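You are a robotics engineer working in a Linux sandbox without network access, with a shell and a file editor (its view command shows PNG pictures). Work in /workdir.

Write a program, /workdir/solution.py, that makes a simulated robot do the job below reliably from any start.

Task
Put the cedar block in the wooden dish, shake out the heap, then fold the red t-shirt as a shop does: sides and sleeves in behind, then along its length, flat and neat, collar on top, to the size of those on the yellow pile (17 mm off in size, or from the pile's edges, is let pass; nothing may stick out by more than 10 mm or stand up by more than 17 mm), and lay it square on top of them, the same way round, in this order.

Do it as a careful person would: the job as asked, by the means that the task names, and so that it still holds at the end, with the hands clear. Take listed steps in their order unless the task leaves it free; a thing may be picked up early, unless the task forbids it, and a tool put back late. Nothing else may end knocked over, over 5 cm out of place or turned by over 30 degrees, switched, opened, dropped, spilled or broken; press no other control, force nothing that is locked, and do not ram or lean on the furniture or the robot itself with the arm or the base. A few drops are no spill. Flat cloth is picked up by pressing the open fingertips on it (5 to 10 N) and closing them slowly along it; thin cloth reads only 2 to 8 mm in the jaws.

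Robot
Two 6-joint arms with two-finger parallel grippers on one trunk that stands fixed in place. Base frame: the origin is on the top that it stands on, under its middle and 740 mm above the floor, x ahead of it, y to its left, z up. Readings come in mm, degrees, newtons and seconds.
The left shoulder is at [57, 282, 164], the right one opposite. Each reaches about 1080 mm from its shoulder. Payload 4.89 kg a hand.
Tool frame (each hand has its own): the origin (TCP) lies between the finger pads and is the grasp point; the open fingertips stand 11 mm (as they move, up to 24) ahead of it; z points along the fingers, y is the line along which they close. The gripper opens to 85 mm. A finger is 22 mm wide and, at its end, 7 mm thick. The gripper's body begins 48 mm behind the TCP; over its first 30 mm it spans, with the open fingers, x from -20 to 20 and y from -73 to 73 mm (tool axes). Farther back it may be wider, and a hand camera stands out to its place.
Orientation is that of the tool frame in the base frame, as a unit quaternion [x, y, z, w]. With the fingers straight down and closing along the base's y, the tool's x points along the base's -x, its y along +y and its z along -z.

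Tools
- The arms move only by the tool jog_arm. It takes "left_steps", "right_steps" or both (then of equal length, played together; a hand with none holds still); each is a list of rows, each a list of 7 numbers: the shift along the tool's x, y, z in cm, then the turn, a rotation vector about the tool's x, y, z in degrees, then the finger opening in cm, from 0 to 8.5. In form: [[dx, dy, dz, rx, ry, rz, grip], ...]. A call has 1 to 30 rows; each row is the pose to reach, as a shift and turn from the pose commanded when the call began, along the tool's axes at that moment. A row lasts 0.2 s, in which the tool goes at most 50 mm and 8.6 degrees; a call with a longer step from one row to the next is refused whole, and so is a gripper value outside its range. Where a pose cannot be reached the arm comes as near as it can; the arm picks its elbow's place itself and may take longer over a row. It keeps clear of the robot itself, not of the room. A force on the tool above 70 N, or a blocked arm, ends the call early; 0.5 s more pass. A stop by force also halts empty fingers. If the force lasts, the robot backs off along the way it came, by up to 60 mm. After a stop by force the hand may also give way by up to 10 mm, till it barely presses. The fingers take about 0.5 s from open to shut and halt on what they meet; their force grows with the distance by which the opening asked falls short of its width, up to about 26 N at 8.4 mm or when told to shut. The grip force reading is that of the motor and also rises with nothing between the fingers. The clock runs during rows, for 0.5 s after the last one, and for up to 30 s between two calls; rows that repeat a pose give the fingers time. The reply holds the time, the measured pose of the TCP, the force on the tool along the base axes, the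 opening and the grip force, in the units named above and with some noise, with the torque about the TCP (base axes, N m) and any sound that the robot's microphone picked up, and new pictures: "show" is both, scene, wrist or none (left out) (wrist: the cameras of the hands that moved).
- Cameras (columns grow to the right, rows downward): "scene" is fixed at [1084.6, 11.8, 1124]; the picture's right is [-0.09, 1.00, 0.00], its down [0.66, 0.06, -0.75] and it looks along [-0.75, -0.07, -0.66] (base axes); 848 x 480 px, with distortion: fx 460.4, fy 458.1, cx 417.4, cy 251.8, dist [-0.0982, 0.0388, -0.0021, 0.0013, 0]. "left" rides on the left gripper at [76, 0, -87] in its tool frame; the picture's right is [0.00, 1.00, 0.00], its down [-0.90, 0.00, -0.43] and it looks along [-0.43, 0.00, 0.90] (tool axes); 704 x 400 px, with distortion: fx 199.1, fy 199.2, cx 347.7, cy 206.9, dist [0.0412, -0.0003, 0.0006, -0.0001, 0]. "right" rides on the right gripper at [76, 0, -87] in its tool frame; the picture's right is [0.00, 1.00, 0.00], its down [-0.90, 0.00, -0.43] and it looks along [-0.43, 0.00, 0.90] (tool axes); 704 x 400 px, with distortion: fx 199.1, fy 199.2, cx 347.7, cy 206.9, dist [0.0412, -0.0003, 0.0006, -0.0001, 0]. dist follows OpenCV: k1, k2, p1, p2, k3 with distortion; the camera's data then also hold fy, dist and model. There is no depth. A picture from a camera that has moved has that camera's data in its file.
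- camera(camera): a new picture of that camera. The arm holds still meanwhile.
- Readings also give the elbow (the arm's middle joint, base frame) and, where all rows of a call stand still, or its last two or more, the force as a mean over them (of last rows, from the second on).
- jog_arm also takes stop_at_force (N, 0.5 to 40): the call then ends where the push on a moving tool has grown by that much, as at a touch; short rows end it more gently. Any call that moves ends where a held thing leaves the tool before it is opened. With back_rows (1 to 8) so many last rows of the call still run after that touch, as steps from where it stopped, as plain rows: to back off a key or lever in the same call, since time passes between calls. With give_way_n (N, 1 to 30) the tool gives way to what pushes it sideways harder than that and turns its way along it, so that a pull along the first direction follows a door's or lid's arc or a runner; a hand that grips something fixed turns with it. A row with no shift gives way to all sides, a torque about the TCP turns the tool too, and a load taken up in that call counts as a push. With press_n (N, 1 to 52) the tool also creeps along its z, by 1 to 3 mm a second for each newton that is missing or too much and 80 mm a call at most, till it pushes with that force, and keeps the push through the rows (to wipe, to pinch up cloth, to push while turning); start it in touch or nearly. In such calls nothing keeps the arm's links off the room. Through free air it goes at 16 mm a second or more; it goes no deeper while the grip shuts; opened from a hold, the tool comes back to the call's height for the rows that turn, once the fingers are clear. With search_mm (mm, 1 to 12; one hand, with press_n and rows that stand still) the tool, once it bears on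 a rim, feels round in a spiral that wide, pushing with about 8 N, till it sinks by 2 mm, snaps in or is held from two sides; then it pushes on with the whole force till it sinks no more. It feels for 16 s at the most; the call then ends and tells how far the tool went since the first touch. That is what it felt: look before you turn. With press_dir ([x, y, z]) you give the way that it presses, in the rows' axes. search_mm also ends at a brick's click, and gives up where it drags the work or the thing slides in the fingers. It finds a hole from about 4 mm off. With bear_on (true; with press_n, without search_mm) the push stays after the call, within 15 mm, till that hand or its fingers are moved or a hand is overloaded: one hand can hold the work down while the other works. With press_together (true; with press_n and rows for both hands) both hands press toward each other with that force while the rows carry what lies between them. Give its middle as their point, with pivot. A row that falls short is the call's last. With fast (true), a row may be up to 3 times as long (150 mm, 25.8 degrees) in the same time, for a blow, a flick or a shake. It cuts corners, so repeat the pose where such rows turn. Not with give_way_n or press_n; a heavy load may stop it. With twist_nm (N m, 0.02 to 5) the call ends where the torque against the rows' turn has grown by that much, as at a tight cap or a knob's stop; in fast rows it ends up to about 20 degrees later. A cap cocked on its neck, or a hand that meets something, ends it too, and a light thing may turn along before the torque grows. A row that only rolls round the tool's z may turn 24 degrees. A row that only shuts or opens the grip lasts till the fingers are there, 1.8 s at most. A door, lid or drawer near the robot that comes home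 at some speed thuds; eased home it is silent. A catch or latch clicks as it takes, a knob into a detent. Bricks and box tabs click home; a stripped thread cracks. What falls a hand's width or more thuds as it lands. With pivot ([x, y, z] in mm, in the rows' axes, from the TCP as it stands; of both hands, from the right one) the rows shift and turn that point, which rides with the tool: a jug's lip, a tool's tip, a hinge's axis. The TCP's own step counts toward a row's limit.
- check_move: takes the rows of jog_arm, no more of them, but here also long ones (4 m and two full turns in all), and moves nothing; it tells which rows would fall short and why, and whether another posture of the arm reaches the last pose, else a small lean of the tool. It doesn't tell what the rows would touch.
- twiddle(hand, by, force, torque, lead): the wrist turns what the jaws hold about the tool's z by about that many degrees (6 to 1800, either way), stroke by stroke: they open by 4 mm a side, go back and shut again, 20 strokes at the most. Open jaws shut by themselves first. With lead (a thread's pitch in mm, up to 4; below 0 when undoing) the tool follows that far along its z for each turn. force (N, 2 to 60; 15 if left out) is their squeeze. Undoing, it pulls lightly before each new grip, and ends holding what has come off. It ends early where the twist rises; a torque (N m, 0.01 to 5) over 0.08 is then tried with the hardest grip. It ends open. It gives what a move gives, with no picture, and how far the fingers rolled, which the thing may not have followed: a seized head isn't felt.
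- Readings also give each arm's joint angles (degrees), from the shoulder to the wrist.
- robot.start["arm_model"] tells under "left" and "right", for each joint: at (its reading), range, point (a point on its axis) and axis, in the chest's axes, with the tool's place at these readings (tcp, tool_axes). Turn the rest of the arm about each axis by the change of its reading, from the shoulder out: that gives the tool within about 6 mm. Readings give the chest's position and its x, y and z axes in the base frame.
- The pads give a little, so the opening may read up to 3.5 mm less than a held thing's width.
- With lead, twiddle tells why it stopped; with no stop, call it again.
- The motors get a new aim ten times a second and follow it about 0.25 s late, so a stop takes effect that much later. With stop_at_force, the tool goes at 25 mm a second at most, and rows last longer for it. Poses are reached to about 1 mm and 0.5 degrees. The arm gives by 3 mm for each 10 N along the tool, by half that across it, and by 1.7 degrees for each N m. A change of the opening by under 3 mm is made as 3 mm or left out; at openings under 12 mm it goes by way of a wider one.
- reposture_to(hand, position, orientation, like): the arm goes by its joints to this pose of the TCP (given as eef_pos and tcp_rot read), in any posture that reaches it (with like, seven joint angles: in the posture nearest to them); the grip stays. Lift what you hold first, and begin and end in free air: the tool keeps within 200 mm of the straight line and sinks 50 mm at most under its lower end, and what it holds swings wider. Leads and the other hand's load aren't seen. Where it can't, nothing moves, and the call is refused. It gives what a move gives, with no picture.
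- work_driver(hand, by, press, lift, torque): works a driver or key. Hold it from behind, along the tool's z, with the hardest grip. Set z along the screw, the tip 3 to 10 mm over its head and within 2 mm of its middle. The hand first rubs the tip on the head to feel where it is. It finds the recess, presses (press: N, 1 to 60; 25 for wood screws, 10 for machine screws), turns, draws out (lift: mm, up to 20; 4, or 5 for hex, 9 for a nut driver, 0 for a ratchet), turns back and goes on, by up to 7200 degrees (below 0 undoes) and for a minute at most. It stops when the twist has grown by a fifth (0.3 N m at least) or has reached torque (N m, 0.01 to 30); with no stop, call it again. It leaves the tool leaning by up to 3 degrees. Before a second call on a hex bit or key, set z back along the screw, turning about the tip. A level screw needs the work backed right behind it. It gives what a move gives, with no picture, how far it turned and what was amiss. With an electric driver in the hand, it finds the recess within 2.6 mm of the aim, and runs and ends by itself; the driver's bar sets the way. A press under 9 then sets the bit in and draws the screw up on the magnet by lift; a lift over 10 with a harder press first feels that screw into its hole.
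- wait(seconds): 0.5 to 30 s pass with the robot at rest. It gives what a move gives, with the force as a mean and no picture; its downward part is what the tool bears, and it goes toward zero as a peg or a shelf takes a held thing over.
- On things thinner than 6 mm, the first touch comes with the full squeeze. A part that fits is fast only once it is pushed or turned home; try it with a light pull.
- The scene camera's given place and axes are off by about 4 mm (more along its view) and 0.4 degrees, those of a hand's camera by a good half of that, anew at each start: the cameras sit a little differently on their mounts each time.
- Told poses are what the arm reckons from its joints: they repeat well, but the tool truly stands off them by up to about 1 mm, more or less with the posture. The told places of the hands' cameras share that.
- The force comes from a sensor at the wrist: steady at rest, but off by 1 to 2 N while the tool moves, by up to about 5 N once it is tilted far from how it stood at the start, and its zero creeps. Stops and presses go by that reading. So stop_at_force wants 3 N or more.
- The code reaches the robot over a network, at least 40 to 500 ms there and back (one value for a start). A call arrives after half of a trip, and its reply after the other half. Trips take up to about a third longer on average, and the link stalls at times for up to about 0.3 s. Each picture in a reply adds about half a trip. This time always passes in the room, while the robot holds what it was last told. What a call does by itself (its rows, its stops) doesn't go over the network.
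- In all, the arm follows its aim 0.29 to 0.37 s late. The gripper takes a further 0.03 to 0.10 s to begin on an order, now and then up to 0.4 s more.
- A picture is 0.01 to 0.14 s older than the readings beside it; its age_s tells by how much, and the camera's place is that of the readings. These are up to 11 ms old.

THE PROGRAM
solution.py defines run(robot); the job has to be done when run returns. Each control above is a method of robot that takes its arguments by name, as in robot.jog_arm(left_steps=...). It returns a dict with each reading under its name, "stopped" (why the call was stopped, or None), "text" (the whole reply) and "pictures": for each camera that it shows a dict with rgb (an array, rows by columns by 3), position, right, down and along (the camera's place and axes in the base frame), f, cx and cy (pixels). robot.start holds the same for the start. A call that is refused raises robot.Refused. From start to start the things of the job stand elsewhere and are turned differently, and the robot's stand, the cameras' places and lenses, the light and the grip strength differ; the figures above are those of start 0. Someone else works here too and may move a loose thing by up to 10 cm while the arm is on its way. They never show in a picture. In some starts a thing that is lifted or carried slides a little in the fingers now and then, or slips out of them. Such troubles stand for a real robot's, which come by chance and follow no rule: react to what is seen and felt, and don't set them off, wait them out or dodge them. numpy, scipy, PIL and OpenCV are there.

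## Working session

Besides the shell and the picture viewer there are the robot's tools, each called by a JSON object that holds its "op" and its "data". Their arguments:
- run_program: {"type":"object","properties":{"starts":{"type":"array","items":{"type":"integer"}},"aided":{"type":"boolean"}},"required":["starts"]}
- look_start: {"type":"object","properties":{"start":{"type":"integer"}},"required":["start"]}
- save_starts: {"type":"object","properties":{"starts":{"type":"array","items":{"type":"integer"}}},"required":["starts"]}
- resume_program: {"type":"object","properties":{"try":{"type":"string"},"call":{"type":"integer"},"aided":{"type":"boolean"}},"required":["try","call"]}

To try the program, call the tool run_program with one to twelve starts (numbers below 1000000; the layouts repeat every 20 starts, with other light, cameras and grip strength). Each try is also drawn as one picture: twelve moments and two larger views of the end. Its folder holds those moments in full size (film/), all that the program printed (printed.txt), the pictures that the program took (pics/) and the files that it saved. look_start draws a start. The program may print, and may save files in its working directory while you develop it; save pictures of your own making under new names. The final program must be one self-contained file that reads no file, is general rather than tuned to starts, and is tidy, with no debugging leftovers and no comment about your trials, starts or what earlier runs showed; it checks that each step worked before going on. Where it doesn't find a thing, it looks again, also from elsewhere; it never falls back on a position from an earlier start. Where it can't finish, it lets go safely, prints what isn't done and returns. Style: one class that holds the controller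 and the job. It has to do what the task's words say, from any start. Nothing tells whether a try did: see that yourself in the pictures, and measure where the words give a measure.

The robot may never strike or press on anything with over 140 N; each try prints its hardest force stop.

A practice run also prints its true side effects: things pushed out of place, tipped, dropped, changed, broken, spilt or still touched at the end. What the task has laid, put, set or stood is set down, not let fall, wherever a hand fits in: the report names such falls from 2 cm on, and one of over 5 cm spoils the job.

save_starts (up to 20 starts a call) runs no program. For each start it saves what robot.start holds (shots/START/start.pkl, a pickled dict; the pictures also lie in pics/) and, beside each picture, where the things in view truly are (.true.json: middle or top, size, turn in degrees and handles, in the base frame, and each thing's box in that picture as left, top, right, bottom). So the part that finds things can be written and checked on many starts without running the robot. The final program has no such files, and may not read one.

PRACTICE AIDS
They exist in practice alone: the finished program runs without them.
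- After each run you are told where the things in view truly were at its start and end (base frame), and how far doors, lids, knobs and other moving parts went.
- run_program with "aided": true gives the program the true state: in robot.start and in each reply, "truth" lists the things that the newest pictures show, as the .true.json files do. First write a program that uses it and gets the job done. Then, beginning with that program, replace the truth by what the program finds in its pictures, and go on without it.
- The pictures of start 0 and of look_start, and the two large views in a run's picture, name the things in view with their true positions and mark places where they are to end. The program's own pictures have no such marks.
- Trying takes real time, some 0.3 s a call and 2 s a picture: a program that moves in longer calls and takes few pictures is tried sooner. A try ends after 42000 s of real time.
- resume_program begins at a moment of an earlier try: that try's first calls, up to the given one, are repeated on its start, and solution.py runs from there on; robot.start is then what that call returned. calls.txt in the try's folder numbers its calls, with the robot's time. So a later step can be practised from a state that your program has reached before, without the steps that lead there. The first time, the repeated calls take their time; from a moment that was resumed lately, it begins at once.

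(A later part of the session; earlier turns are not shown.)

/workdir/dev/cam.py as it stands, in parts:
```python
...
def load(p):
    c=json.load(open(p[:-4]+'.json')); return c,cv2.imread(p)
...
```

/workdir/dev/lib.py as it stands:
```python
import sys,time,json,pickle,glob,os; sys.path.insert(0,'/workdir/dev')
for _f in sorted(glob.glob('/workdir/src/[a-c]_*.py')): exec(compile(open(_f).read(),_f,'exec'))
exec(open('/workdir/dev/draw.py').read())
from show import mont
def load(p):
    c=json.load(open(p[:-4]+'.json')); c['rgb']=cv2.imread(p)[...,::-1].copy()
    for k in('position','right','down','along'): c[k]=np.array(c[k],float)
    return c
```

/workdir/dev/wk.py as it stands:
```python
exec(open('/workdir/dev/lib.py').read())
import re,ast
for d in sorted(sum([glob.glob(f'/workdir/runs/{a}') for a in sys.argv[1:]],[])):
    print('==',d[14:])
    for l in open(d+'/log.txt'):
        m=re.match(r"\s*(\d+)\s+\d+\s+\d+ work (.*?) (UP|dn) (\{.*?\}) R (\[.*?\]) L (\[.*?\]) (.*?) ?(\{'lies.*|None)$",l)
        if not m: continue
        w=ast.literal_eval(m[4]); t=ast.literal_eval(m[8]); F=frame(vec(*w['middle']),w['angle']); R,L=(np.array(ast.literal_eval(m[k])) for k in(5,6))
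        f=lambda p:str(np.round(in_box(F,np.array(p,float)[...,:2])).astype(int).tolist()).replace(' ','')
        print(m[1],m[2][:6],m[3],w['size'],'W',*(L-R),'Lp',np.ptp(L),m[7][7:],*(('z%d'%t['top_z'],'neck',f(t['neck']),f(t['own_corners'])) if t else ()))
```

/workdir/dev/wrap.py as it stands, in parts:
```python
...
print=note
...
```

```bash
cd /workdir && python3 dev/wk.py '036*'; grep -H 'setback\|relief\|route' runs/036_*/log.txt runs/036_*/printed.txt | cut -c1-260; cat dev/wrap.py
```

```text
== 036_start100
66 one si dn [442, 246] W 237 239 241 246 248 313 320 234 Lp 3  z22 neck [205,36] [[-211,-108],[-209,52],[126,-26],[128,-207]]
72 strip dn [441, 186] W 182 182 185 187 188 184 187 187 Lp 4  z23 neck [207,5] [[-208,-37],[-208,21],[129,-58],[127,44]]
80 packet UP [226, 186] W 183 185 185 186 187 188 189 191 Lp 6  z38 neck [-96,5] [[-79,-44],[-86,17],[-19,-49],[-13,-58]]
90 None UP [214, 206] W 206 208 209 209 206 204 200 200 Lp 5 [-7, -6, 7, 15] off [0, -2] turn 1.9 z82 neck [-98,13] [[-91,-59],[-85,24],[-21,-40],[-24,-75]]
== 036_start101
66 one si dn [439, 238] W 227 228 231 236 279 320 302 217 Lp 1  z25 neck [206,16] [[-219,-103],[-210,50],[126,-39],[114,-216]]
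72 strip dn [436, 176] W 162 170 176 178 178 178 177 177 Lp 7  z33 neck [206,-10] [[-207,-37],[-210,11],[122,-64],[108,41]]
80 packet UP [232, 183] W 177 177 180 185 184 185 181 183 Lp 7  z40 neck [-95,-18] [[-76,-58],[-81,1],[-15,-62],[25,-31]]
88 packet UP [225, 182] W 181 182 183 184 185 184 181 176 Lp 2  z41 neck [-92,-17] [[-79,-57],[-84,4],[-14,-61],[24,-30]]
98 packet UP [217, 189] W 197 199 195 191 188 185 179 176 Lp 11 [-4, -9, -8, 19] off [5, -10] turn 4.0 z75 neck [-97,1] [[-96,-59],[-94,10],[-24,-53],[6,-30]]
103 packet UP [217, 189] W 197 200 197 191 189 185 180 177 Lp 12 [-3, -9, -8, 20] off [5, -10] turn 4.0 z73 neck [-97,1] [[-96,-60],[-94,11],[-26,-52],[8,-34]]
== 036_start103
85 one si dn [439, 238] W 237 235 236 237 280 314 308 221 Lp 11  z29 neck [213,38] [[-215,-105],[-208,46],[148,-15],[115,-197]]
91 strip dn [436, 184] W 177 182 184 181 185 185 189 194 Lp 9  z27 neck [212,11] [[-211,-42],[-207,15],[147,-46],[125,40]]
99 packet UP [232, 199] W 198 198 200 200 200 200 198 198 Lp 5  z38 neck [-99,3] [[-78,-58],[-77,4],[5,-22],[17,-60]]
109 None UP [221, 209] W 216 215 213 211 207 205 198 194 Lp 12 [-5, 0, 11, 17] off [-3, 1] turn 4.3 z74 neck [-97,8] [[-94,-68],[-85,-1],[-11,-28],[3,-70]]
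== 036_start105
109 one si dn [446, 259] W 249 251 255 259 292 326 311 216 Lp 7  z23 neck [211,27] [[-210,-111],[-191,60],[136,-10],[116,-202]]
115 strip dn [444, 179] W 169 176 181 184 185 179 181 173 Lp 8  z28 neck [212,-12] [[-209,-25],[-190,18],[135,-49],[111,53]]
123 packet UP [219, 190] W 180 183 188 190 192 192 191 193 Lp 7  z35 neck [-89,-11] [[-85,-24],[-66,19],[-24,-46],[2,28]]
133 packet UP [210, 191] W 194 194 193 191 191 189 186 186 Lp 5 [-7, -12, 6, 0] off [3, 5] turn 0.7 z77 neck [-96,-13] [[-98,-36],[-80,19],[-34,-45],[-13,26]]
138 packet UP [213, 191] W 194 194 193 191 189 186 186 185 Lp 5 [-6, -10, 6, 0] off [2, 5] turn 1.1 z76 neck [-96,-12] [[-97,-35],[-79,20],[-34,-45],[-12,26]]
== 036_start106
100 None dn [404, 288] W 243 293 276 258 298 334 295 207 Lp 6  z30 neck [197,47] [[-163,-98],[-194,76],[126,5],[99,-193]]
== 036_start107
62 one si dn [438, 237] W 235 233 234 236 241 312 313 226 Lp 7  z32 neck [208,40] [[-214,-108],[-201,55],[120,-34],[114,-202]]
68 strip dn [439, 179] W 165 171 177 180 179 182 184 188 Lp 12  z32 neck [207,17] [[-204,-23],[-199,20],[121,-59],[109,35]]
76 packet UP [222, 183] W 183 183 182 182 184 185 187 187 Lp 4  z42 neck [-98,7] [[-85,-39],[-85,21],[-3,-60],[5,-41]]
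84 packet UP [222, 180] W 182 180 181 183 182 179 179 175 Lp 6  z42 neck [-96,11] [[-91,-39],[-91,25],[-2,-55],[1,-39]]
93 packet UP [213, 186] W 198 196 190 190 186 186 182 182 Lp 7 [-21, 5, 0, 7] off [-12, 0] turn 1.6 z74 neck [-91,13] [[-100,-49],[-97,23],[-5,-54],[-7,-53]]
98 packet UP [212, 186] W 200 196 190 186 187 184 183 182 Lp 7 [-21, 5, 0, 9] off [-12, -1] turn 1.5 z74 neck [-92,13] [[-100,-48],[-97,24],[-4,-53],[-7,-52]]
== 036_start109
87 one si dn [436, 239] W 230 233 232 239 245 319 320 233 Lp 6  z22 neck [207,31] [[-214,-101],[-211,47],[127,-24],[121,-214]]
93 strip dn [432, 180] W 177 179 178 179 180 180 183 183 Lp 6  z34 neck [205,2] [[-213,-41],[-211,15],[121,-49],[117,47]]
101 packet UP [229, 183] W 175 177 178 182 183 181 183 184 Lp 5  z35 neck [-97,-8] [[-84,-49],[-86,8],[-15,-52],[-2,27]]
111 packet UP [224, 188] W 193 191 189 189 187 185 182 180 Lp 6 [-7, 8, -2, 11] off [-9, -5] turn 4.1 z71 neck [-93,-1] [[-92,-48],[-87,11],[-16,-48],[-4,29]]
116 packet UP [225, 188] W 191 191 189 189 187 186 182 181 Lp 5 [-6, 8, -1, 9] off [-8, -5] turn 3.8 z69 neck [-93,-1] [[-92,-48],[-87,11],[-16,-45],[-5,29]]
== 036_start110
118 None dn [410, 245] W 202 227 238 244 296 324 305 204 Lp 3  z39 neck [192,31] [[-173,-20],[-178,64],[115,-32],[100,-211]]
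== 036_start113
81 one si dn [440, 240] W 233 235 234 238 287 324 312 218 Lp 9  z23 neck [207,26] [[-215,-104],[-214,59],[132,-26],[114,-214]]
87 strip dn [440, 180] W 177 177 177 181 180 181 184 188 Lp 11  z23 neck [208,-3] [[-210,-36],[-214,25],[134,-56],[114,50]]
95 packet UP [232, 186] W 186 184 186 183 185 189 189 193 Lp 6  z33 neck [-97,-5] [[-80,-45],[-90,19],[-19,-56],[22,-41]]
103 packet UP [230, 183] W 184 181 180 181 181 185 184 186 Lp 6  z34 neck [-99,-3] [[-82,-42],[-93,20],[-20,-54],[18,-39]]
113 None UP [223, 196] W 204 200 199 197 196 195 190 188 Lp 8 [-7, 4, 3, 12] off [-6, -4] turn 2.1 z71 neck [-96,4] [[-93,-53],[-90,27],[-20,-46],[8,-46]]
== 036_start114
80 one si dn [430, 236] W 230 231 234 236 273 313 298 199 Lp 6  z22 neck [203,33] [[-212,-112],[-211,52],[124,-32],[105,-206]]
86 strip dn [428, 180] W 153 170 181 183 183 179 180 174 Lp 5  z37 neck [206,4] [[-209,-46],[-208,19],[127,-61],[104,11]]
94 packet UP [228, 180] W 161 170 173 179 181 181 186 186 Lp 13  z38 neck [-90,0] [[-74,-49],[-75,10],[-19,-60],[1,-1]]
102 packet UP [225, 180] W 167 172 176 180 180 180 179 182 Lp 8  z37 neck [-91,3] [[-76,-46],[-77,14],[-20,-58],[-1,0]]
112 packet UP [222, 187] W 187 191 189 188 185 185 182 183 Lp 4 [-8, 2, -3, 5] off [-5, -4] turn 1.2 z75 neck [-93,8] [[-87,-49],[-83,15],[-23,-54],[-10,-1]]
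117 packet UP [222, 187] W 189 191 190 188 185 185 183 184 Lp 5 [-8, 2, -3, 5] off [-5, -4] turn 1.3 z73 neck [-94,8] [[-87,-49],[-83,15],[-23,-55],[-10,-1]]
== 036_start115
67 one si dn [445, 245] W 235 237 240 246 294 332 304 214 Lp 2  z21 neck [208,14] [[-216,-105],[-205,36],[138,-32],[115,-219]]
73 strip dn [443, 178] W 169 173 176 178 179 178 182 180 Lp 5  z27 neck [209,-18] [[-209,-35],[-205,2],[135,-63],[111,42]]
81 packet UP [220, 183] W 182 181 180 184 183 183 187 189 Lp 7  z36 neck [-87,-24] [[-84,-43],[-83,-4],[-22,-61],[25,-27]]
89 packet UP [221, 177] W 182 177 175 179 176 177 179 182 Lp 6  z36 neck [-88,-20] [[-87,-40],[-84,1],[-19,-58],[25,-24]]
99 packet UP [217, 190] W 197 196 194 192 190 189 185 182 Lp 5 [-6, -7, -1, 12] off [0, -4] turn 1.4 z74 neck [-93,-8] [[-103,-51],[-100,11],[-32,-50],[6,-28]]
104 packet UP [216, 192] W 197 195 194 192 190 189 186 182 Lp 5 [-7, -7, 0, 11] off [0, -4] turn 1.3 z73 neck [-94,-7] [[-104,-51],[-101,10],[-33,-49],[6,-30]]
== 036_start119
67 one si dn [440, 232] W 232 230 227 230 235 309 318 231 Lp 7  z25 neck [203,30] [[-207,-103],[-213,41],[130,-40],[126,-212]]
73 strip dn [437, 175] W 173 175 174 176 174 174 177 178 Lp 9  z27 neck [203,0] [[-204,-39],[-213,13],[125,-65],[124,25]]
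81 packet UP [220, 182] W 183 183 179 180 180 182 183 186 Lp 5  z41 neck [-81,-8] [[-73,-48],[-86,11],[-18,-67],[-15,-36]]
89 packet UP [221, 177] W 180 183 178 178 177 176 174 176 Lp 5  z41 neck [-83,-4] [[-74,-46],[-86,17],[-16,-64],[-15,-33]]
98 packet UP [221, 188] W 192 191 192 190 186 183 183 181 Lp 7 [-9, -2, -3, 10] off [0, -3] turn 4.0 z74 neck [-95,2] [[-92,-44],[-89,19],[-25,-59],[-32,-31]]
103 packet UP [222, 189] W 192 191 190 191 189 185 183 179 Lp 10 [-10, -2, -3, 10] off [0, -3] turn 4.0 z73 neck [-94,2] [[-92,-45],[-89,19],[-24,-61],[-31,-31]]
runs/036_start100/log.txt: 85   255  2915 route [362, -122, 0, 190, 136] [[366, -78, 40, 184], [381, 125, 70, 154], [388, 205, 85, 142], [429, 269, 85, 122], [477, 279, 85, 102], [515, 264, 75, 88], [543, 251, 62, 80], [557, 246, 53, 80]]
runs/036_start100/log.txt: 90   271  3322 setback: a fold did not come out neatly
runs/036_start101/log.txt: 93   256  2866 route [367, -92, 0, 174, 136] [[365, -47, 40, 170], [362, -2, 70, 166], [357, 77, 85, 159], [380, 150, 85, 139], [423, 173, 85, 119], [463, 169, 75, 105], [494, 164, 62, 97], [509, 164, 53, 97]]
runs/036_start101/log.txt:103   284  3404 setback: the shirt does not lie square on the pile
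runs/036_start103/log.txt:104   331  3677 route [376, -140, 0, 191, 136] [[380, -95, 40, 187], [398, 111, 70, 171], [405, 191, 85, 165], [423, 265, 85, 145], [464, 290, 85, 125], [505, 289, 75, 111], [536, 286, 62, 103], [551, 287, 53, 103]]
runs/036_start103/log.txt:109   348  3935 setback: a fold did not come out neatly
runs/036_start105/log.txt:128   419  4477 route [361, -152, 0, 194, 136] [[368, -107, 40, 188], [396, 81, 70, 164], [408, 160, 85, 155], [435, 232, 85, 135], [479, 251, 85, 115], [519, 245, 75, 101], [550, 238, 62, 93], [565, 237, 53, 93]]
runs/036_start105/log.txt:138   451  4839 setback: the shirt has lost its shape
runs/036_start106/log.txt: 14    22    22 setback: the block is not in the right hand
runs/036_start106/log.txt:100   298  3412 setback: a fold did not come out neatly
runs/036_start107/log.txt: 89   246  2942 route [400, -59, 0, 168, 136] [[400, -16, 40, 164], [399, 27, 70, 161], [399, 107, 85, 155], [429, 177, 85, 135], [474, 195, 85, 115], [514, 187, 75, 101], [544, 179, 62, 93], [559, 177, 53, 93]]
runs/036_start107/log.txt: 98   273  3387 setback: the shirt has lost its shape
runs/036_start109/log.txt: 40    90   581 setback: the cloth is not in the right hand
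runs/036_start109/log.txt:106   313  3571 route [365, -128, 0, 193, 136] [[370, -83, 40, 191], [392, 112, 70, 181], [400, 192, 85, 177], [402, 268, 85, 157], [437, 301, 85, 137], [477, 309, 75, 123], [508, 312, 62, 115], [523, 316, 53, 115]]
runs/036_start109/log.txt:122   349  3923 relief [54, 60, 66, 68, 110] {'lies_open': 0.27, 'top_z': 69, 'own_corners': [[372, 192, 51], [351, 247, 53], [439, 227, 55], [417, 299, 50]], 'neck': [351, 234, 51]}
runs/036_start110/log.txt:118   397  5410 setback: a fold did not come out neatly
runs/036_start113/log.txt: 13    20    22 setback: stopped in row 5 (right hand): the held thing left the tool; the commanded pose is now the measured one
runs/036_start113/log.txt:108   299  3143 route [317, -55, 0, 189, 136] [[328, -15, 40, 176], [338, 26, 70, 163], [359, 103, 85, 138], [407, 162, 85, 118], [455, 167, 85, 98], [491, 148, 75, 84], [518, 132, 62, 76], [532, 126, 53, 76]]
runs/036_start113/log.txt:113   313  3465 setback: a fold did not come out neatly
runs/036_start114/log.txt:107   355  4011 route [210, 52, 0, 193, 136] [[216, 95, 40, 181], [222, 138, 70, 169], [232, 217, 85, 146], [270, 283, 85, 126], [317, 295, 85, 106], [356, 282, 75, 92], [385, 270, 62, 84], [399, 266, 53, 84]]
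runs/036_start114/log.txt:123   394  4331 relief [58, 62, 68, 70, 110] {'lies_open': 0.26, 'top_z': 73, 'own_corners': [[213, 234, 53], [224, 297, 51], [277, 222, 59], [295, 274, 46]], 'neck': [212, 292, 55]}
runs/036_start115/log.txt: 94   270  3084 route [290, -48, 0, 176, 136] [[285, -3, 40, 172], [279, 42, 70, 167], [270, 122, 85, 160], [292, 195, 85, 140], [335, 217, 85, 120], [375, 214, 75, 106], [406, 209, 62, 98], [421, 209, 53, 98]]
runs/036_start115/log.txt:110   307  3537 relief [56, 62, 68, 70, 110] {'lies_open': 0.28, 'top_z': 73, 'own_corners': [[238, 131, 52], [233, 192, 55], [308, 142, 60], [344, 166, 47]], 'neck': [242, 176, 54]}
runs/036_start119/log.txt: 94   263  2886 route [338, -134, 0, 170, 136] [[336, -90, 40, 168], [333, -46, 70, 165], [328, 34, 85, 161], [350, 106, 85, 141], [393, 129, 85, 121], [434, 126, 75, 107], [464, 121, 62, 99], [480, 121, 53, 99]]
runs/036_start119/log.txt:109   297  3379 relief [62, 66, 70, 72, 74] {'lies_open': 0.27, 'top_z': 73, 'own_corners': [[312, 48, 50], [303, 112, 57], [381, 45, 57], [369, 73, 47]], 'neck': [301, 94, 52]}
import time, builtins, traceback, functools
_log=open('log.txt','w'); _t0=time.time(); DEV=SimpleNamespace(pic=None,n=0,truth={},calls=0,job=None,depth=0,quiet=False)
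def note(*a): builtins.print('%3d %5.0f %5.0f'%(DEV.calls,DEV.job.reply['time_s'] if DEV.job else 0,time.time()-_t0),*a,file=_log,flush=True)
print=note
def _r(x,n=0):
    if isinstance(x,dict): return {k:_r(v,n) for k,v in x.items()}
    if isinstance(x,(list,tuple)): return [_r(v,n) for v in x]
    if isinstance(x,np.ndarray): return (np.round(x).astype(int) if n==0 else np.round(x,n)).tolist()
    if isinstance(x,(float,np.floating)): return round(float(x),1)
    if isinstance(x,SimpleNamespace): return _r({k:v for k,v in vars(x).items() if k in('middle','angle','size','floor')})
    return x
class Spy:
    def __init__(s,r): s.r=r; s.start=r.start; s.Refused=r.Refused
    def __getattr__(s,n):
        def f(**k):
            r=getattr(s.r,n)(**k); DEV.calls+=1
            for l in r['text'].split('\n'):
                if not l.startswith(('time_s','left_','right_','chest','left joints','right joints','picture','stops so','taken','hardest')) and l.strip() and 'as much as was asked' not in l: note('  TEXT',l[:250])
            if r.get('truth'): DEV.truth.update({t['name']+('2' if t['name'].startswith('folded') and t['centre'][2]<20 else ''):t for t in(r['truth']['things'] if isinstance(r['truth'],dict) else r['truth'])})
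            if n=='camera': DEV.pic=r['pictures'][k['camera']]
            return r
        return f
def dev_truth():
    t=DEV.truth.get('red t-shirt')
    return t and {k:_r(np.array(t[k])) if k!='lies_open' else t[k] for k in('lies_open','top_z','own_corners','neck') if k in t}
def dev_save(name,im):
    if not DEV.quiet: cv2.imwrite('v%03d_%s.jpg'%(DEV.calls,name),im)
def dev_state(J): return ' '.join('%s%s o=%.1f F%s'%(h[0],_r(J.at[h][:6]),J.opening(h),_r(np.array(J.reply[h+'_ft_force']))) for h in HANDS)
def hook(name,before=None,after=None):
    f=getattr(ShirtFolder,name)
    @functools.wraps(f)
    def g(J,*a,**k):
        if before: before(J,*a,**k)
        r=f(J,*a,**k)
        if after: after(J,r,*a,**k)
        return r
    setattr(ShirtFolder,name,g)
def mkbox(c,a,size):
    b=SimpleNamespace(middle=vec(*c[:2]),angle=a,size=size); b.mask=within(b,GRID)>0; return b
def scene(J,name): dev_save(name,cv2.resize(np.asarray(J.robot.camera(camera='scene')['pictures']['scene']['rgb'])[200:440,280:640,::-1],None,fx=1.5,fy=1.5,interpolation=cv2.INTER_CUBIC)); note(name,dev_truth())
def _cloth(J,r,p,height=3):
    DEV.cloth=r; DEV.level=height
    if r is not None:
        DEV.cpic=p
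        if height==3: note('cloth',dev_shirt(r),'whole' if r.whole else 'CUT',dev_truth())
def _draw(J,pts=(),name='look'):
    c=DEV.cloth
    if not DEV.quiet and DEV.level==3: dev_save(name,dev_draw(DEV.cpic,[border(c.mask),dev_out(c.fit)],pts,'%d %s %s\n%s'%(DEV.calls,name,DEV.truth.get('red t-shirt',{}).get('lies_open',''),dev_shirt(c)),box=(J.edge-640,J.edge+30,-520,280),s=2.4))
def _work(J,w):
    st=np.linspace(-w.size[0]/2+35,w.size[0]/2-35,8); sp=np.array([span(w,1,u) for u in st]); g=frame(J.pile.middle,J.pile.angle+180); near=length(w.middle-J.pile.middle)<60; q=in_box(g,w.outline)
    ex='' if not near else 'ONPILE %s off %s turn %.1f'%(_r((np.array([q.max(0),-q.min(0)])-PILE_SIZE/2).T.ravel()),_r(in_box(g,w.middle)),wrap(w.angle-g.angle))
    note('work',w.stage,'UP' if DEV.cloth.face_up else 'dn',_r(w),'R',_r(sp[:,0]),'L',_r(sp[:,1]),ex,dev_truth())
    if not DEV.quiet:
        b=J.pile if near else w; R=from_box(b,np.array([(1,1),(1,-1),(-1,-1),(-1,1)])*(PILE_SIZE if near else w.size)/2); h=270 if w.size[0]>300 else 170; m=w.middle
        dev_save('work',dev_draw(DEV.cpic,[R[:1],R],(),'%d %s %s z%s\n%s'%(DEV.calls,w.stage,_r(w.size),DEV.truth.get('red t-shirt',{}).get('top_z',''),ex[7:]),height=DEV.level,box=(m[0]-h,m[0]+h,m[1]-h,m[1]+h),s=h/165))
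DEV.level=0; DEV.step=''
hook('find_cloth',after=_cloth); hook('see_work',after=_work)
for _n in('find_pile','find_dish','find_block'): hook(_n,after=lambda J,r,p,n=_n:note(n,_r(r)))
hook('relay',before=lambda J,*s:setattr(DEV,'step','relay'))
hook('pinch',before=lambda J,*a,**k:DEV.step=='relay' and note('== relay'))
for _n in('draw_out','open_up','move_block','first_side','second_side','collar_down','stack','tow'): hook(_n,before=lambda J,*a,n=_n,**k:(setattr(DEV,'step',n),note('==',DEV.step)))
hook('pinch',before=lambda J,st,*a,**k:_draw(J,[st[h][:2] for h in HANDS if h in st],DEV.step),after=lambda J,r,*a,**k:note('pinched',dev_state(J)))
hook('hang',after=lambda J,r,*a,**k:note('hung',_r(J.hold()),dev_state(J)))
hook('plan_lay',after=lambda J,r,*a,**k:note('lay at',_r(r[0])))
hook('release',before=lambda J,*a,**k:note('release',dev_state(J)))
hook('survey',after=lambda J,r:note('edge',J.edge))
hook('play',before=lambda J,p,room,**k:room<0 and note('  room',_r(room),{h:[_r(q[0]),_r(q[-1])] for h,q in p.items()}))
_relief=relief
def relief(*a):
    h=_relief(*a); note('relief',_r(np.percentile(h,[5,50,90,98,100])),dev_truth()); return h
hook('carry',before=lambda J,st,*a,**k:DEV.step=='stack' and note('route',_r(J.hold()),_r(np.array(st)[:,:4])))
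def run(robot):
    J=DEV.job=ShirtFolder(Spy(robot))
    try: experiment(J); builtins.print('ok',round(J.reply['time_s']),round(time.time()-_t0))
    except Exception as e:
        note(traceback.format_exc()); builtins.print('FAIL',repr(e)[:150],round(J.reply['time_s']),round(time.time()-_t0))
def _tight(J,p,room,**k):
    if room<-3 and len(p)==2:
        r=pair_room(p,J.edge); i=r.argmin()
        for j in range(max(i-2,0),min(i+3,len(r))): note('   tight',j,len(r),_r(p['left'][j,:6]),_r(p['right'][j,:6]),_r(r[j]),[_r(arm_room(h,p[h][[j]],J.edge)[1]) for h in HANDS])
hook('play',before=_tight)
```

```bash
cd /workdir && cat dev/show.py; f=""; for s in 100 101 103 105 107 109 113 114 115 119; do f="$f $(ls runs/036_start$s/v*work.jpg | tail -1)"; done; python3 dev/show.py 5 $f; python3 -c "
from PIL import Image; print(Image.open('/workdir/pics/o.png').size)"
```

```text
import sys,cv2,numpy as np,glob
# show.py out cols files...
def mont(ims,cols,out,w=None):
    H=max(i.shape[0] for i in ims); W=max(i.shape[1] for i in ims)
    ims=[np.pad(i,((0,H-i.shape[0]),(0,W-i.shape[1]),(0,0))) for i in ims]
    while len(ims)%cols: ims.append(np.zeros_like(ims[0]))
    m=np.vstack([np.hstack(ims[k:k+cols]) for k in range(0,len(ims),cols)])
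    if w and m.shape[1]>w: m=cv2.resize(m,None,fx=w/m.shape[1],fy=w/m.shape[1],interpolation=cv2.INTER_AREA)
    cv2.imwrite(out,m)
if __name__=='__main__':
    ims=[]
    for f in sys.argv[2:]:
        im=cv2.imread(f); cv2.putText(im,f.split('/')[-2].split('_')[-1] if '/v' in f else f.split('/')[-1][:-4],(5,im.shape[0]-6),0,.5,(255,0,0),2); ims.append(im)
    mont(ims,int(sys.argv[1]),'/workdir/pics/o.png',1700)
(1650, 662)
```

View /workdir/pics/o.png

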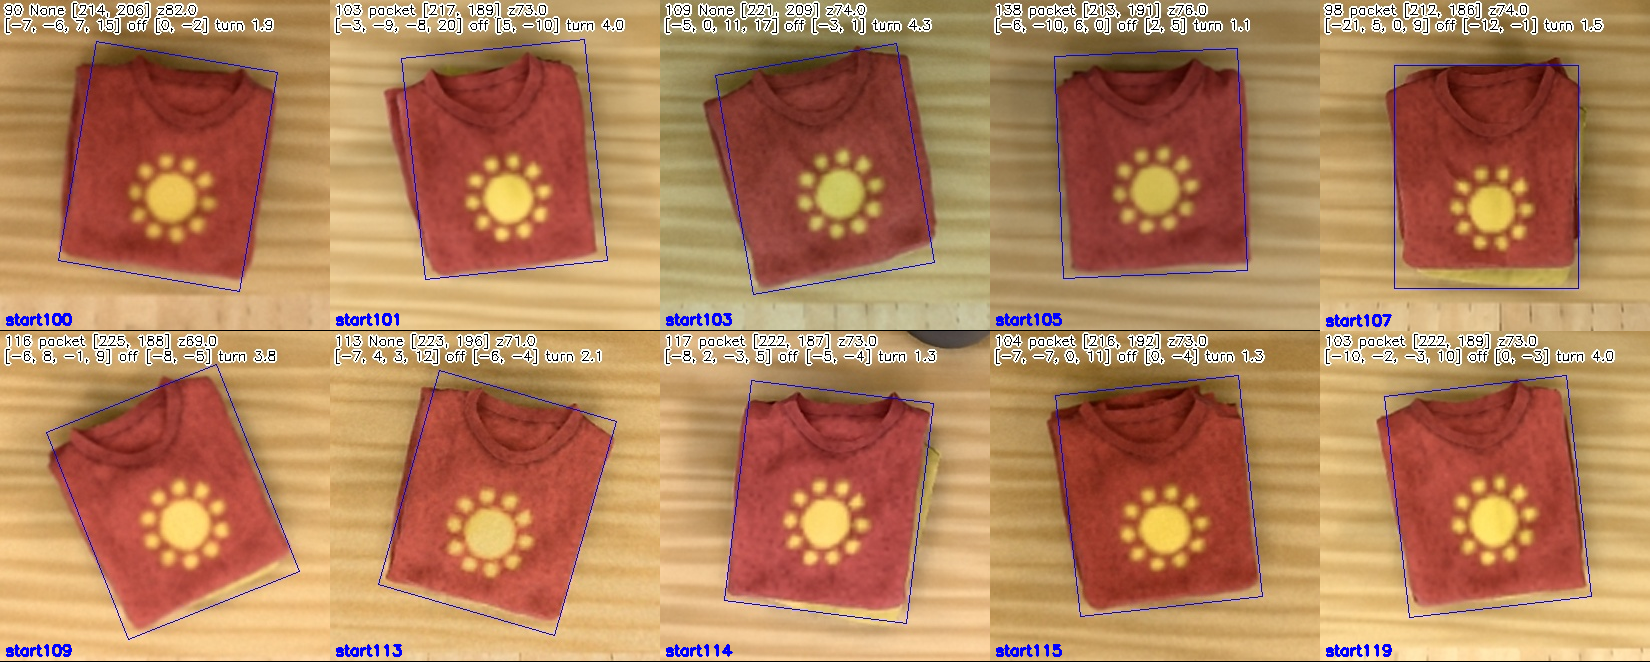

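```bash
cd /workdir && cat dev/exp/lab.py; wc dev/exp/*.py; ls runs | tr '\n' ' '; for r in runs/02[0-9]_* runs/03[0-5]_*; do echo "--- $r: $(head -c 150 $r/printed.txt | tr '\n' ' ')"; done 2>/dev/null | tail -30
```

```text
STATES={'8:70':((381,-99),101.5,(450,224),150,(479,-528),179),'0:70':((372,-74),103.3,(471,262),170,(442,-495),175),'1:92':((416,-176),90.6,(417,155),185,(473,-518),161)}
def setup(J,key,work=None,edge=624.):
    w,a,p,pa,d,da=STATES[key]; J.edge=edge; J.pile=mkbox(p,float(pa),PILE_SIZE); J.dish=mkbox(d,da,DISH_SIZE); J.work=frame(vec(*w),a) if work is None else frame(vec(*work[:2]),work[2]); DEV.step='fold'
def ft(J): return ' '.join('%s o=%.1f z%.1f F%s'%(h[0],J.opening(h),J.measured(h)[2],_r(np.array(J.reply[h+'_ft_force']),1)) for h in HANDS)
PROBE=set()
def probe(J,name):
    if DEV.step in PROBE:
        dev_save('p'+name,np.vstack([np.asarray(J.picture(h)['rgb'])[150:400,190:510,::-1] for h in HANDS])); note('  ',name,ft(J))
def fold_over(J,feet,targets,bite,land,tilt=0,over=(0,0),sweep=(34,34),rise=(0,0),high=28,op=20,step=30,n=15,arc=.375,p=0):
    way=unit((targets-feet).sum(0)); places,choices=feet-way*bite/2,[]
    for order in([0,1],[1,0]):
        twist=wrap(2*(bearing(way)+90-line_of(places[order])))/2
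        stance,cost=J.stance_for(places[order],(twist,),bite+4,floor=0)
        cost+=best_stances(targets[order][None],8,J.edge,(twist,),(0,22,-22,44,-44))[1][0]; choices.append((cost,stance,order))
    _,stance,order=min(choices,key=lambda c:c[0])
    for g in stance.values(): g[4:6]-=way*tilt; g[2]-=.3*tilt
    J.pinch(stance,way); probe(J,'pinch'); arcs={}
    for h,k in zip(HANDS,order):
        s=J.at[h]; chord=targets[k]-s[:2]+way*over[k]
        arcs[h]=[pose(s[:2]+chord*(1-np.cos(np.pi*f))/2-way*over[k]*max(f-.7,0)/.3,max(arc*length(chord),high)*(np.sin(np.pi*f) if not p else 1-abs(np.cos(np.pi*f))**p)+land[k]*f**.5,s[3],0,s[4:6]*(1-f)) for f in[*np.linspace(0,1,n)[1:],1]]
    note('arc leans',{h:_r(q[::2,4:6]) for h,q in J.plan(arcs,step)[0].items() if abs(q[:,4:6]).max()>6})
    if 'top' in PROBE:
        J.move({h:a[:9] for h,a in arcs.items()},30); probe(J,'top'); J.move({h:a[9:] for h,a in arcs.items()},30)
    else: J.move(arcs,step,**({'fast':True} if step>50 else {}))
    J.check_grip(); probe(J,'land'); note('release',ft(J),[_r(J.at[h][:6]) for h in HANDS])
    rows={h:[changed(J.at[h],0,way*4,op),changed(J.at[h],0,way*8,op)]+[changed(J.at[h],rise[k]*f,way*(8+f*(sweep[k]-8)),op) for f in(.33,.66,1)]+[changed(J.at[h],50,way*(sweep[k]+10),op)] for h,k in zip(HANDS,order)}
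    if DEV.step in PROBE:
        for n,a,b in(('open',0,2),('swept',2,5),('up',5,6)): J.move({h:r[a:b] for h,r in rows.items()},30); probe(J,n)
    else: J.move(rows,30)
    J.holding=()
def second_side(J,work,W=(176,186),hembite=29,up=0,**k):
    DEV.step='side'; points=in_box(work,work.outline); fold=work.size[1]/2
    hem=np.median([span(work,0,fold-v)[0] for v in range(30,210,15)]); side=np.median([span(work,1,hem+u)[0] for u in range(15,65,8)])
    cuff=points[(points@vec(.1,-1)).argmax()]; feet=np.array([(hem+16,side+hembite),cuff+(0,32)])
    targets=feet*FLIP+2*np.outer(fold-vec(*W),(0,1))+((0,0),(up,0)); J.work=frame(from_box(work,(0,fold-91)),work.angle); note('side feet',_r(feet),_r(targets),W,hembite,k)
    fold_over(J,from_box(work,feet),from_box(work,targets),28,**k)
def collar_down(J,work,half=70,bite=27,L=228,**k):
    DEV.step='collar'; low,high=(np.median([span(work,1,u).mean() for u in st]) for st in((-190,-175,-150),(130,150,170)))
    fold=work.size[0]/2-L; feet=np.array([(span(work,0,high+v)[1]-bite,high+v) for v in(half,-half)])
    targets=feet*-FLIP+(2*fold,low-high); J.work=frame(from_box(work,(fold-L/2-15,0)),work.angle); note('collar feet',_r(feet),_r(targets),k)
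    fold_over(J,from_box(work,feet),from_box(work,targets),bite+1,**k)
def stereo(J):
    for d in((-45,-50),(-45,50),(25,50),(25,-50)): J.look('left',J.pile.middle+d,175)
def pat(J,pts,z=56,op=60):
    g=frame(J.pile.middle,J.pile.angle+180)
    for p in pts:
        s=pose(from_box(g,p),z,wrap(g.angle),op); J.travel({'left':changed(s,40)}); J.move({'left':[s,s,s,changed(s,40)]},20); note('pat',ft(J))
def stereo(J):
    for d in((-75,-50),(-75,50),(-10,50),(-10,-50)): J.look('left',J.pile.middle+d,175)
def pat(J,pts,z=54,op=24):
    g=frame(J.pile.middle,J.pile.angle+180); S=[pose(from_box(g,p),z,wrap(g.angle),op) for p in pts]
    J.travel({'left':changed(S[0],32)}); J.move({'left':[changed(s,r) for s in S for r in(32,8,0,0,32)]},40); note('pat',ft(J))
    9    23   334 dev/exp/all.py
    3     9   143 dev/exp/block.py
   34   123  2659 dev/exp/calib.py
    7    12   328 dev/exp/d1.py
   12    25   782 dev/exp/d3.py
  204   859 17510 dev/exp/foldlib.py
   52   222  4318 dev/exp/lab.py
    3     7   283 dev/exp/t1.py
    4     8    95 dev/exp/unfold.py
  328  1288 26452 total
002_start0 003_start0 004_start0 005_start0 006_start0 006_start2 006_start5 007_start5 008_start5 009_start5 010_start5 011_start5 012_start5 013_start0 013_start1 013_start10 013_start13 013_start14 013_start15 013_start18 013_start19 013_start3 013_start6 013_start7 013_start8 014_start10 014_start14 014_start16 014_start19 014_start2 014_start4 014_start6 014_start9 015_start0 015_start1 015_start10 015_start13 015_start14 015_start17 015_start19 015_start2 015_start4 015_start6 015_start8 015_start9 016_start0 016_start1 016_start2 016_start3 017_start2 018_start2 019_start2 020_start2 021_start2 022_start2 023_start2 024_start2 025_start2 026_start2 027_start2 028_start0 028_start1 028_start6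 028_start8 029_start8 030_start8 031_start8 032_start8 033_start8 034_start8 035_start8 036_start100 036_start101 036_start103 036_start105 036_start106 036_start107 036_start109 036_start110 036_start113 036_start114 036_start115 036_start119 --- runs/020_start2: ok 340 847 
--- runs/021_start2: FAIL RuntimeError('the cloth is not in the left hand') 327 682 
--- runs/022_start2: ok 342 615 
--- runs/023_start2: FAIL RuntimeError('the arms have no room for a move') 322 385 
--- runs/024_start2: ok 343 790 
--- runs/025_start2: FAIL RuntimeError('an arm fell short of its pose') 316 53 
--- runs/026_start2: ok 358 634 
--- runs/027_start2: ok 358 441 
--- runs/028_start0: ok 1185 13873 
--- runs/028_start1: ok 1486 17693 
--- runs/028_start6: ok 1360 16057 
--- runs/028_start8: ok 320 2716 
--- runs/029_start8: ok 241 2450 
--- runs/030_start8: ok 234 313 
--- runs/031_start8: ok 234 130 
--- runs/032_start8: ok 232 197 
--- runs/033_start8: ok 288 729 
--- runs/034_start8: ok 254 694 
--- runs/035_start8: ok 283 602 
```

```bash
cd /workdir && grep -n "^def " dev/exp/foldlib.py; for r in runs/01[7-9]_* runs/02[0-7]_* runs/029* runs/03[0-5]_*; do echo "--- $r"; tac $r/solution.py | sed '/^def experiment/q' | tac | cut -c1-330 | head -12; done
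```

```text
1:def truth_all():
3:def mkbox(c,a,size):
5:def setup2(J):
13:def refine(F,m,lo=20,hi=370):
18:def snap(J,name,F,mid,h=380,z=6,hand='right',fix=None,box=(0,434,189)):
28:def pinch2(J,stance,drift=(0,0),z=0):
32:def sweep(J,way,far=34,op=20,rise=0):
35:def fold_over(J,places,targets,land=(8,8),arc=.75,tilt=0,opening=32,far=34):
49:def second_side(J,F,m,W=(174,185),bite=28,**k):
54:def hem_up(J,F,m,fold=200,**k):
57:def transfer(J,F,m,land=13,far=34,half=70,drag=25,bite=28):
68:def final(J,name='final'):
72:def ft(J): return ' '.join('%s o=%.1f z%.1f F%s T%s'%(h[0],J.opening(h),J.measured(h)[2],_r(np.array(J.reply[h+'_ft_force'])),_r(np.array(J.reply[h+'_torque'])*1000)) for h in HANDS)
73:def scoop(J,st,way,h=7,o=36,probe=False,z0=-.5):
82:def scene(J,name): dev_save(name,cv2.resize(np.asarray(J.robot.camera(camera='scene')['pictures']['scene']['rgb'])[200:420,340:620,::-1],None,fx=1.9,fy=1.9,interpolation=cv2.INTER_CUBIC)); note(name,truth_all())
83:def measure(F,m,half=70):
86:def onto_pile(J,out,d,end,L,land=13,far=34,drag=25):
95:def transfer_z(J,F,m,half=70,bite=30,o=38,**k):
100:def transfer_y(J,F,m,half=66,bite=24,o=32):
104:def dry_hooks(W):
110:def slip(J,way,op=14,path=((4,1),(10,3),(20,6),(32,12),(55,45))):
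113:def fold_over(J,places,targets,land=(8,8),arc=.75,tilt=0,opening=32,far=34):
127:def hem_up(J,F,m,fold=200,bite=28,**k):
130:def transfer_y(J,F,m,half=66,bite=24,o=28,s=1):
134:def collar_down(J,F,m,fold=200,bite=26,half=70,**k):
138:def scene(J,name): dev_save(name,cv2.resize(np.asarray(J.robot.camera(camera='scene')['pictures']['scene']['rgb'])[200:440,280:640,::-1],None,fx=1.5,fy=1.5,interpolation=cv2.INTER_CUBIC)); note(name,truth_all())
139:def onto_pile(J,out,d,end,L,land=13,far=34,drag=25,flip=True):
151:def transfer_v(J,F,m,half=70,bite=30,o=36,s=1,**k):
156:def transfer_v(J,F,m,half=70,bite=56,o=44,s=1,z=1.5):
161:def pinch2(J,stance,drift=(0,0),z=0):
165:def scoop(J,st,ways,h=5,o=32,probe=False,z0=0):
173:def transfer_s(J,F,m,back=58,bite=24,o=32,s=1,land=9,drag=25,**k):
186:def packet_frame(m,a):
196:def transfer_t(J,F,m,stops,half=68,bite=26,o=30,land=11):
--- runs/017_start2
def experiment(J):
    J.edge=626.; DEV.step='fold'
    J.pile=SimpleNamespace(middle=vec(453,229),angle=183.,size=PILE_SIZE)
    sh=J.find_cloth(J.picture('right')); fit=sh.fit
    side_fold(J,fit,sh.mask,1); m=snap(J,'side1',fit,lines=[BOX],h=380)
    side_fold(J,fit,m,-1); m=snap(J,'side2',fit,lines=[BOX],h=380)
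--- runs/018_start2
def experiment(J):
    setup2(J); sh=J.find_cloth(J.picture('right')); vf=84
    pair=placed(sh.fit,[(390,-vf),(14,-vf)]); st,c=J.stance_for(pair,(0,)); note('stance',_r(st),c)
    J.pinch(st); w0=J.hold()[4]; J.hang(380); note('width',w0,J.hold()[4]); J.carry([J.hold()+(0,0,0,0,5)])
    cloth=np.array([(0,-203),(233,-203),(233,53),(326,115),(221,187),(85,231),(0,202)],float)
    both=lambda p:[p,p[::-1]]
    J.lay(cloth,[[[(15,193),(155,193)]],both([(15,-189),(155,-189)]),both([(219,-189),(307,109)]),both([(139,-189),(51,109)])])
    L,R=J.ends; a=unit(L-R); F=Fr(R-a*14,a,-1)
    m,F=snap(J,'side1',F,(210,150),fix=(20,370),h=420)
    second_side(J,F,m,land=(8,11)); m,F=snap(J,'side2',F,(210,95),fix=(20,370))
    q=F.loc(GRID[m]); W=np.median([q[abs(q[:,0]-u)<4,1].max() for u in(15,30,60)])
    hem_up(J,F,m,W,land=(13,13)); snap(J,'half',F,(320,95),h=300,z=12,box=(205,434,189))
--- runs/019_start2
def experiment(J):
    setup2(J); sh=J.find_cloth(J.picture('right')); vf=84
    pair=placed(sh.fit,[(386,-vf),(16,-vf)]); st,c=J.stance_for(pair,(0,)); note('stance',_r(st),c)
    J.pinch(st); w0=J.hold()[4]; J.hang(380,w0+6)
    cloth=np.array([(0,-203),(233,-203),(233,53),(326,115),(221,187),(85,231),(0,202)],float)
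    both=lambda p:[p,p[::-1]]
    J.lay(cloth,[[[(15,193),(155,193)]],both([(15,-189),(155,-189)]),both([(219,-189),(307,109)]),both([(139,-189),(51,109)])])
    L,R=J.ends; a=unit(L-R); F=Fr(R-a*16,a,-1)
    m,F=snap(J,'side1',F,(210,150),fix=(20,370),h=420)
    second_side(J,F,m,land=(8,11)); m,F=snap(J,'side2',F,(210,95),fix=(20,370))
    q=F.loc(GRID[m]); W=np.median([q[abs(q[:,0]-u)<4,1].max() for u in(15,30,60)])
    hem_up(J,F,m,W,land=(13,13)); snap(J,'half',F,(320,95),h=300,z=12,box=(205,434,189))
--- runs/020_start2
def experiment(J):
    setup2(J); sh=J.find_cloth(J.picture('right')); vf=84
    pair=placed(sh.fit,[(384,-91),(16,-79)]); st,c=J.stance_for(pair,(0,)); note('stance',_r(st),c)
    J.pinch(st); w0=J.hold()[4]; J.hang(380,w0+6)
    cloth=np.array([(0,-203),(233,-203),(233,53),(326,115),(221,187),(85,231),(0,202)],float)
    both=lambda p:[p,p[::-1]]
    J.lay(cloth,[[[(15,193),(155,193)]],both([(15,-189),(155,-189)]),both([(219,-189),(307,109)]),both([(139,-189),(51,109)])])
    L,R=J.ends; a=unit(L-R); F=Fr(R-a*16,a,-1)
    m,F=snap(J,'side1',F,(210,150),fix=(20,370),h=420)
    second_side(J,F,m,land=(8,11)); m,F=snap(J,'side2',F,(210,95),fix=(20,370))
    hem_up(J,F,m,land=(13,13)); m,F=snap(J,'half',F,(320,95),h=300,z=12,box=(205,434,189))
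    transfer(J,F,m); final(J)
--- runs/021_start2
def experiment(J):
    setup2(J); F=Fr(vec(338,-369),heading(111.6),-1); m,F=snap(J,'side2',F,(210,95),fix=(20,370))
    hem_up(J,F,m,fold=190,land=(13,13)); m,F=snap(J,'half',F,(320,95),h=300,z=12,box=(190,424,189))
    transfer_z(J,F,m,probe=True); final(J)
--- runs/022_start2
def experiment(J):
    setup2(J); F=Fr(vec(338,-369),heading(111.6),-1); m,F=snap(J,'side2',F,(210,95),fix=(20,370))
    hem_up(J,F,m,fold=192,bite=22,land=(26,26),tilt=40); m,F=snap(J,'half',F,(320,95),h=300,z=12,box=(195,424,189))
    transfer_y(J,F,m,s=-1); final(J)
--- runs/023_start2
def experiment(J):
    setup2(J); F=Fr(vec(338,-369),heading(111.6),-1); m,F=snap(J,'side2',F,(210,95),fix=(20,370))
    collar_down(J,F,m,fold=203,land=(12,12)); F=Fr(F.at((406,0)),-F.a,-F.sg); m,F=snap(J,'half',F,(320,95),h=300,z=12,box=(200,424,189))
    transfer_v(J,F,m,h=5,z0=-1.5,probe=True); final(J)
--- runs/024_start2
def experiment(J):
    setup2(J); F=Fr(vec(189,8),heading(-68.3),1); m,F=snap(J,'half',F,(320,95),h=300,z=12,box=(200,424,189))
    transfer_v(J,F,m); final(J)
--- runs/025_start2
def experiment(J):
    setup2(J); F=Fr(vec(189,8),heading(-68.3),1); m,F=snap(J,'half',F,(320,95),h=300,z=12,box=(200,424,189))
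    transfer_s(J,F,m,probe=True); final(J)
--- runs/026_start2
def experiment(J):
    setup2(J); F=Fr(vec(189,8),heading(-68.3),1); p=F.at((223+10,97))
    J.pinch({'right':pose(p,.5,21.7,28)},F.a); a=J.at['right']; path=[]; T=a[:2]+F.a*190
    for psi in (112,112,112,104,96,88,80,72,72):
        T=T+heading(psi)*19; path.append(pose(T+190*heading(psi),14,psi-90))
    J.move({'right':path},25); J.release(28)
    F=Fr(T-heading(72)*-420+heading(162)*95,heading(252),1); m,_=snap(J,'moved',F,(320,95),h=300,z=12,box=(200,424,189)) 
    F=packet_frame(m,252); m,F=snap(J,'half',F,(320,95),h=300,z=12,box=(200,424,189))
    transfer_s(J,F,m,probe=True,s=-1); final(J)
--- runs/027_start2
def experiment(J):
    setup2(J); F=Fr(vec(501,210),heading(-116.1),1); m,F=snap(J,'half',F,(320,95),h=300,z=12,box=(200,424,189))
    transfer_t(J,F,m,[[(-120,-215,25,66),(-160,-150,70,72),(-160,-70,85,62)],[(-130,0,85,42)],[(-85,25,85,22)],[(-45,18,75,8),(-15,6,62,0)]]); final(J)
--- runs/029_start8
def experiment(J):
    setup(J,'8:70'); PROBE.update(['side','collar'])
    second_side(J,J.see_work(),W=(170,186),hembite=22,land=(9,11))
    collar_down(J,J.see_work(),land=(14,14),tilt=5)
    J.see_work()
--- runs/030_start8
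def experiment(J):
    setup(J,'8:70',(352,-105,101.))
    collar_down(J,J.see_work(),land=(15,15),tilt=5,step=46)
    J.see_work()
--- runs/031_start8
def experiment(J):
    setup(J,'8:70',(352,-105,101.))
    collar_down(J,J.see_work(),land=(16,16),tilt=5,step=46,p=2,arc=.25)
    J.see_work()
--- runs/032_start8
def experiment(J):
    setup(J,'8:70',(352,-105,101.))
    collar_down(J,J.see_work(),half=76,land=(16,16),tilt=5,step=140,n=7,p=2,arc=.37)
    J.see_work()
--- runs/033_start8
def experiment(J):
    setup(J,'8:70',(377,-232,100.))
    J.stack(J.see_work()); J.see_work(); stereo(J)
    pat(J,[(92,0),(92,50),(92,-50),(40,0),(-10,0)]); J.see_work()
--- runs/034_start8
def experiment(J):
    setup(J,'8:70')
    second_side(J,J.see_work(),W=(170,188),hembite=22,up=12,land=(9,12),p=2,step=140,n=7)
    collar_down(J,J.see_work(),half=76,L=232,land=(16,16),tilt=5,step=140,n=7,p=2,arc=.37)
    J.stack(J.see_work()); J.see_work()
--- runs/035_start8
def experiment(J):
    setup(J,'8:70',(455,215,-28.))
    stereo(J)
    pat(J,[(u,v) for u in (-45,-15,15) for v in(-45,0,45)]); J.see_work(); stereo(J)
```

```bash
cd /workdir && python3 -c "
import json
t=json.load(open('shots/0/pics/000_scene.true.json'))
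print(json.dumps(t)[:3500])"; python3 dev/show.py 2 runs/036_start107/film.png; ls runs/036_start107/film
```

```text
{"time_s": 0.0, "things": [{"name": "cedar block", "centre": [489.0, 259.0, 51.0], "size": [65.0, 35.0, 18.0], "yaw": 94.0, "tilt": 0, "foot_top_z": [42.0, 60.0], "box": [520, 411, 549, 427]}, {"name": "wooden dish", "top": [442.0, -495.0, 5.0], "size": [100.0, 150.0], "yaw": 85.0}, {"name": "red t-shirt", "centre": [159.0, 197.0, 31.0], "corners": [[51.0, 221.0, 2.0], [198.0, 104.0, 7.0], [264.0, 186.0, 11.0], [159.0, 311.0, 3.0]], "top_z": 106.0, "own_corners": [[227.0, 200.0, 2.0], [169.0, 195.0, 2.0], [124.0, 295.0, 1.0], [214.0, 123.0, 1.0]], "lies_open": 0.2, "neck": [59.0, 205.0, 2.0], "box": [471, 296, 537, 355]}, {"name": "folded child t-shirt", "centre": [471.0, 262.0, 31.0], "size": [189.0, 229.0, 21.0], "yaw": 80.0, "tilt": 0, "foot_top_z": [21.0, 42.0], "box": [495, 377, 570, 464]}, {"name": "folded child t-shirt", "centre": [474.0, 265.0, 10.0], "size": [189.0, 229.0, 21.0], "yaw": 78.0, "tilt": 0, "foot_top_z": [0.0, 21.0], "box": [495, 402, 570, 470]}]}
00_0s.png
01_21s.png
02_34s.png
03_56s.png
04_81s.png
05_99s.png
06_116s.png
07_138s.png
08_176s.png
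09_211s.png
10_237s.png
11_274s.png
```

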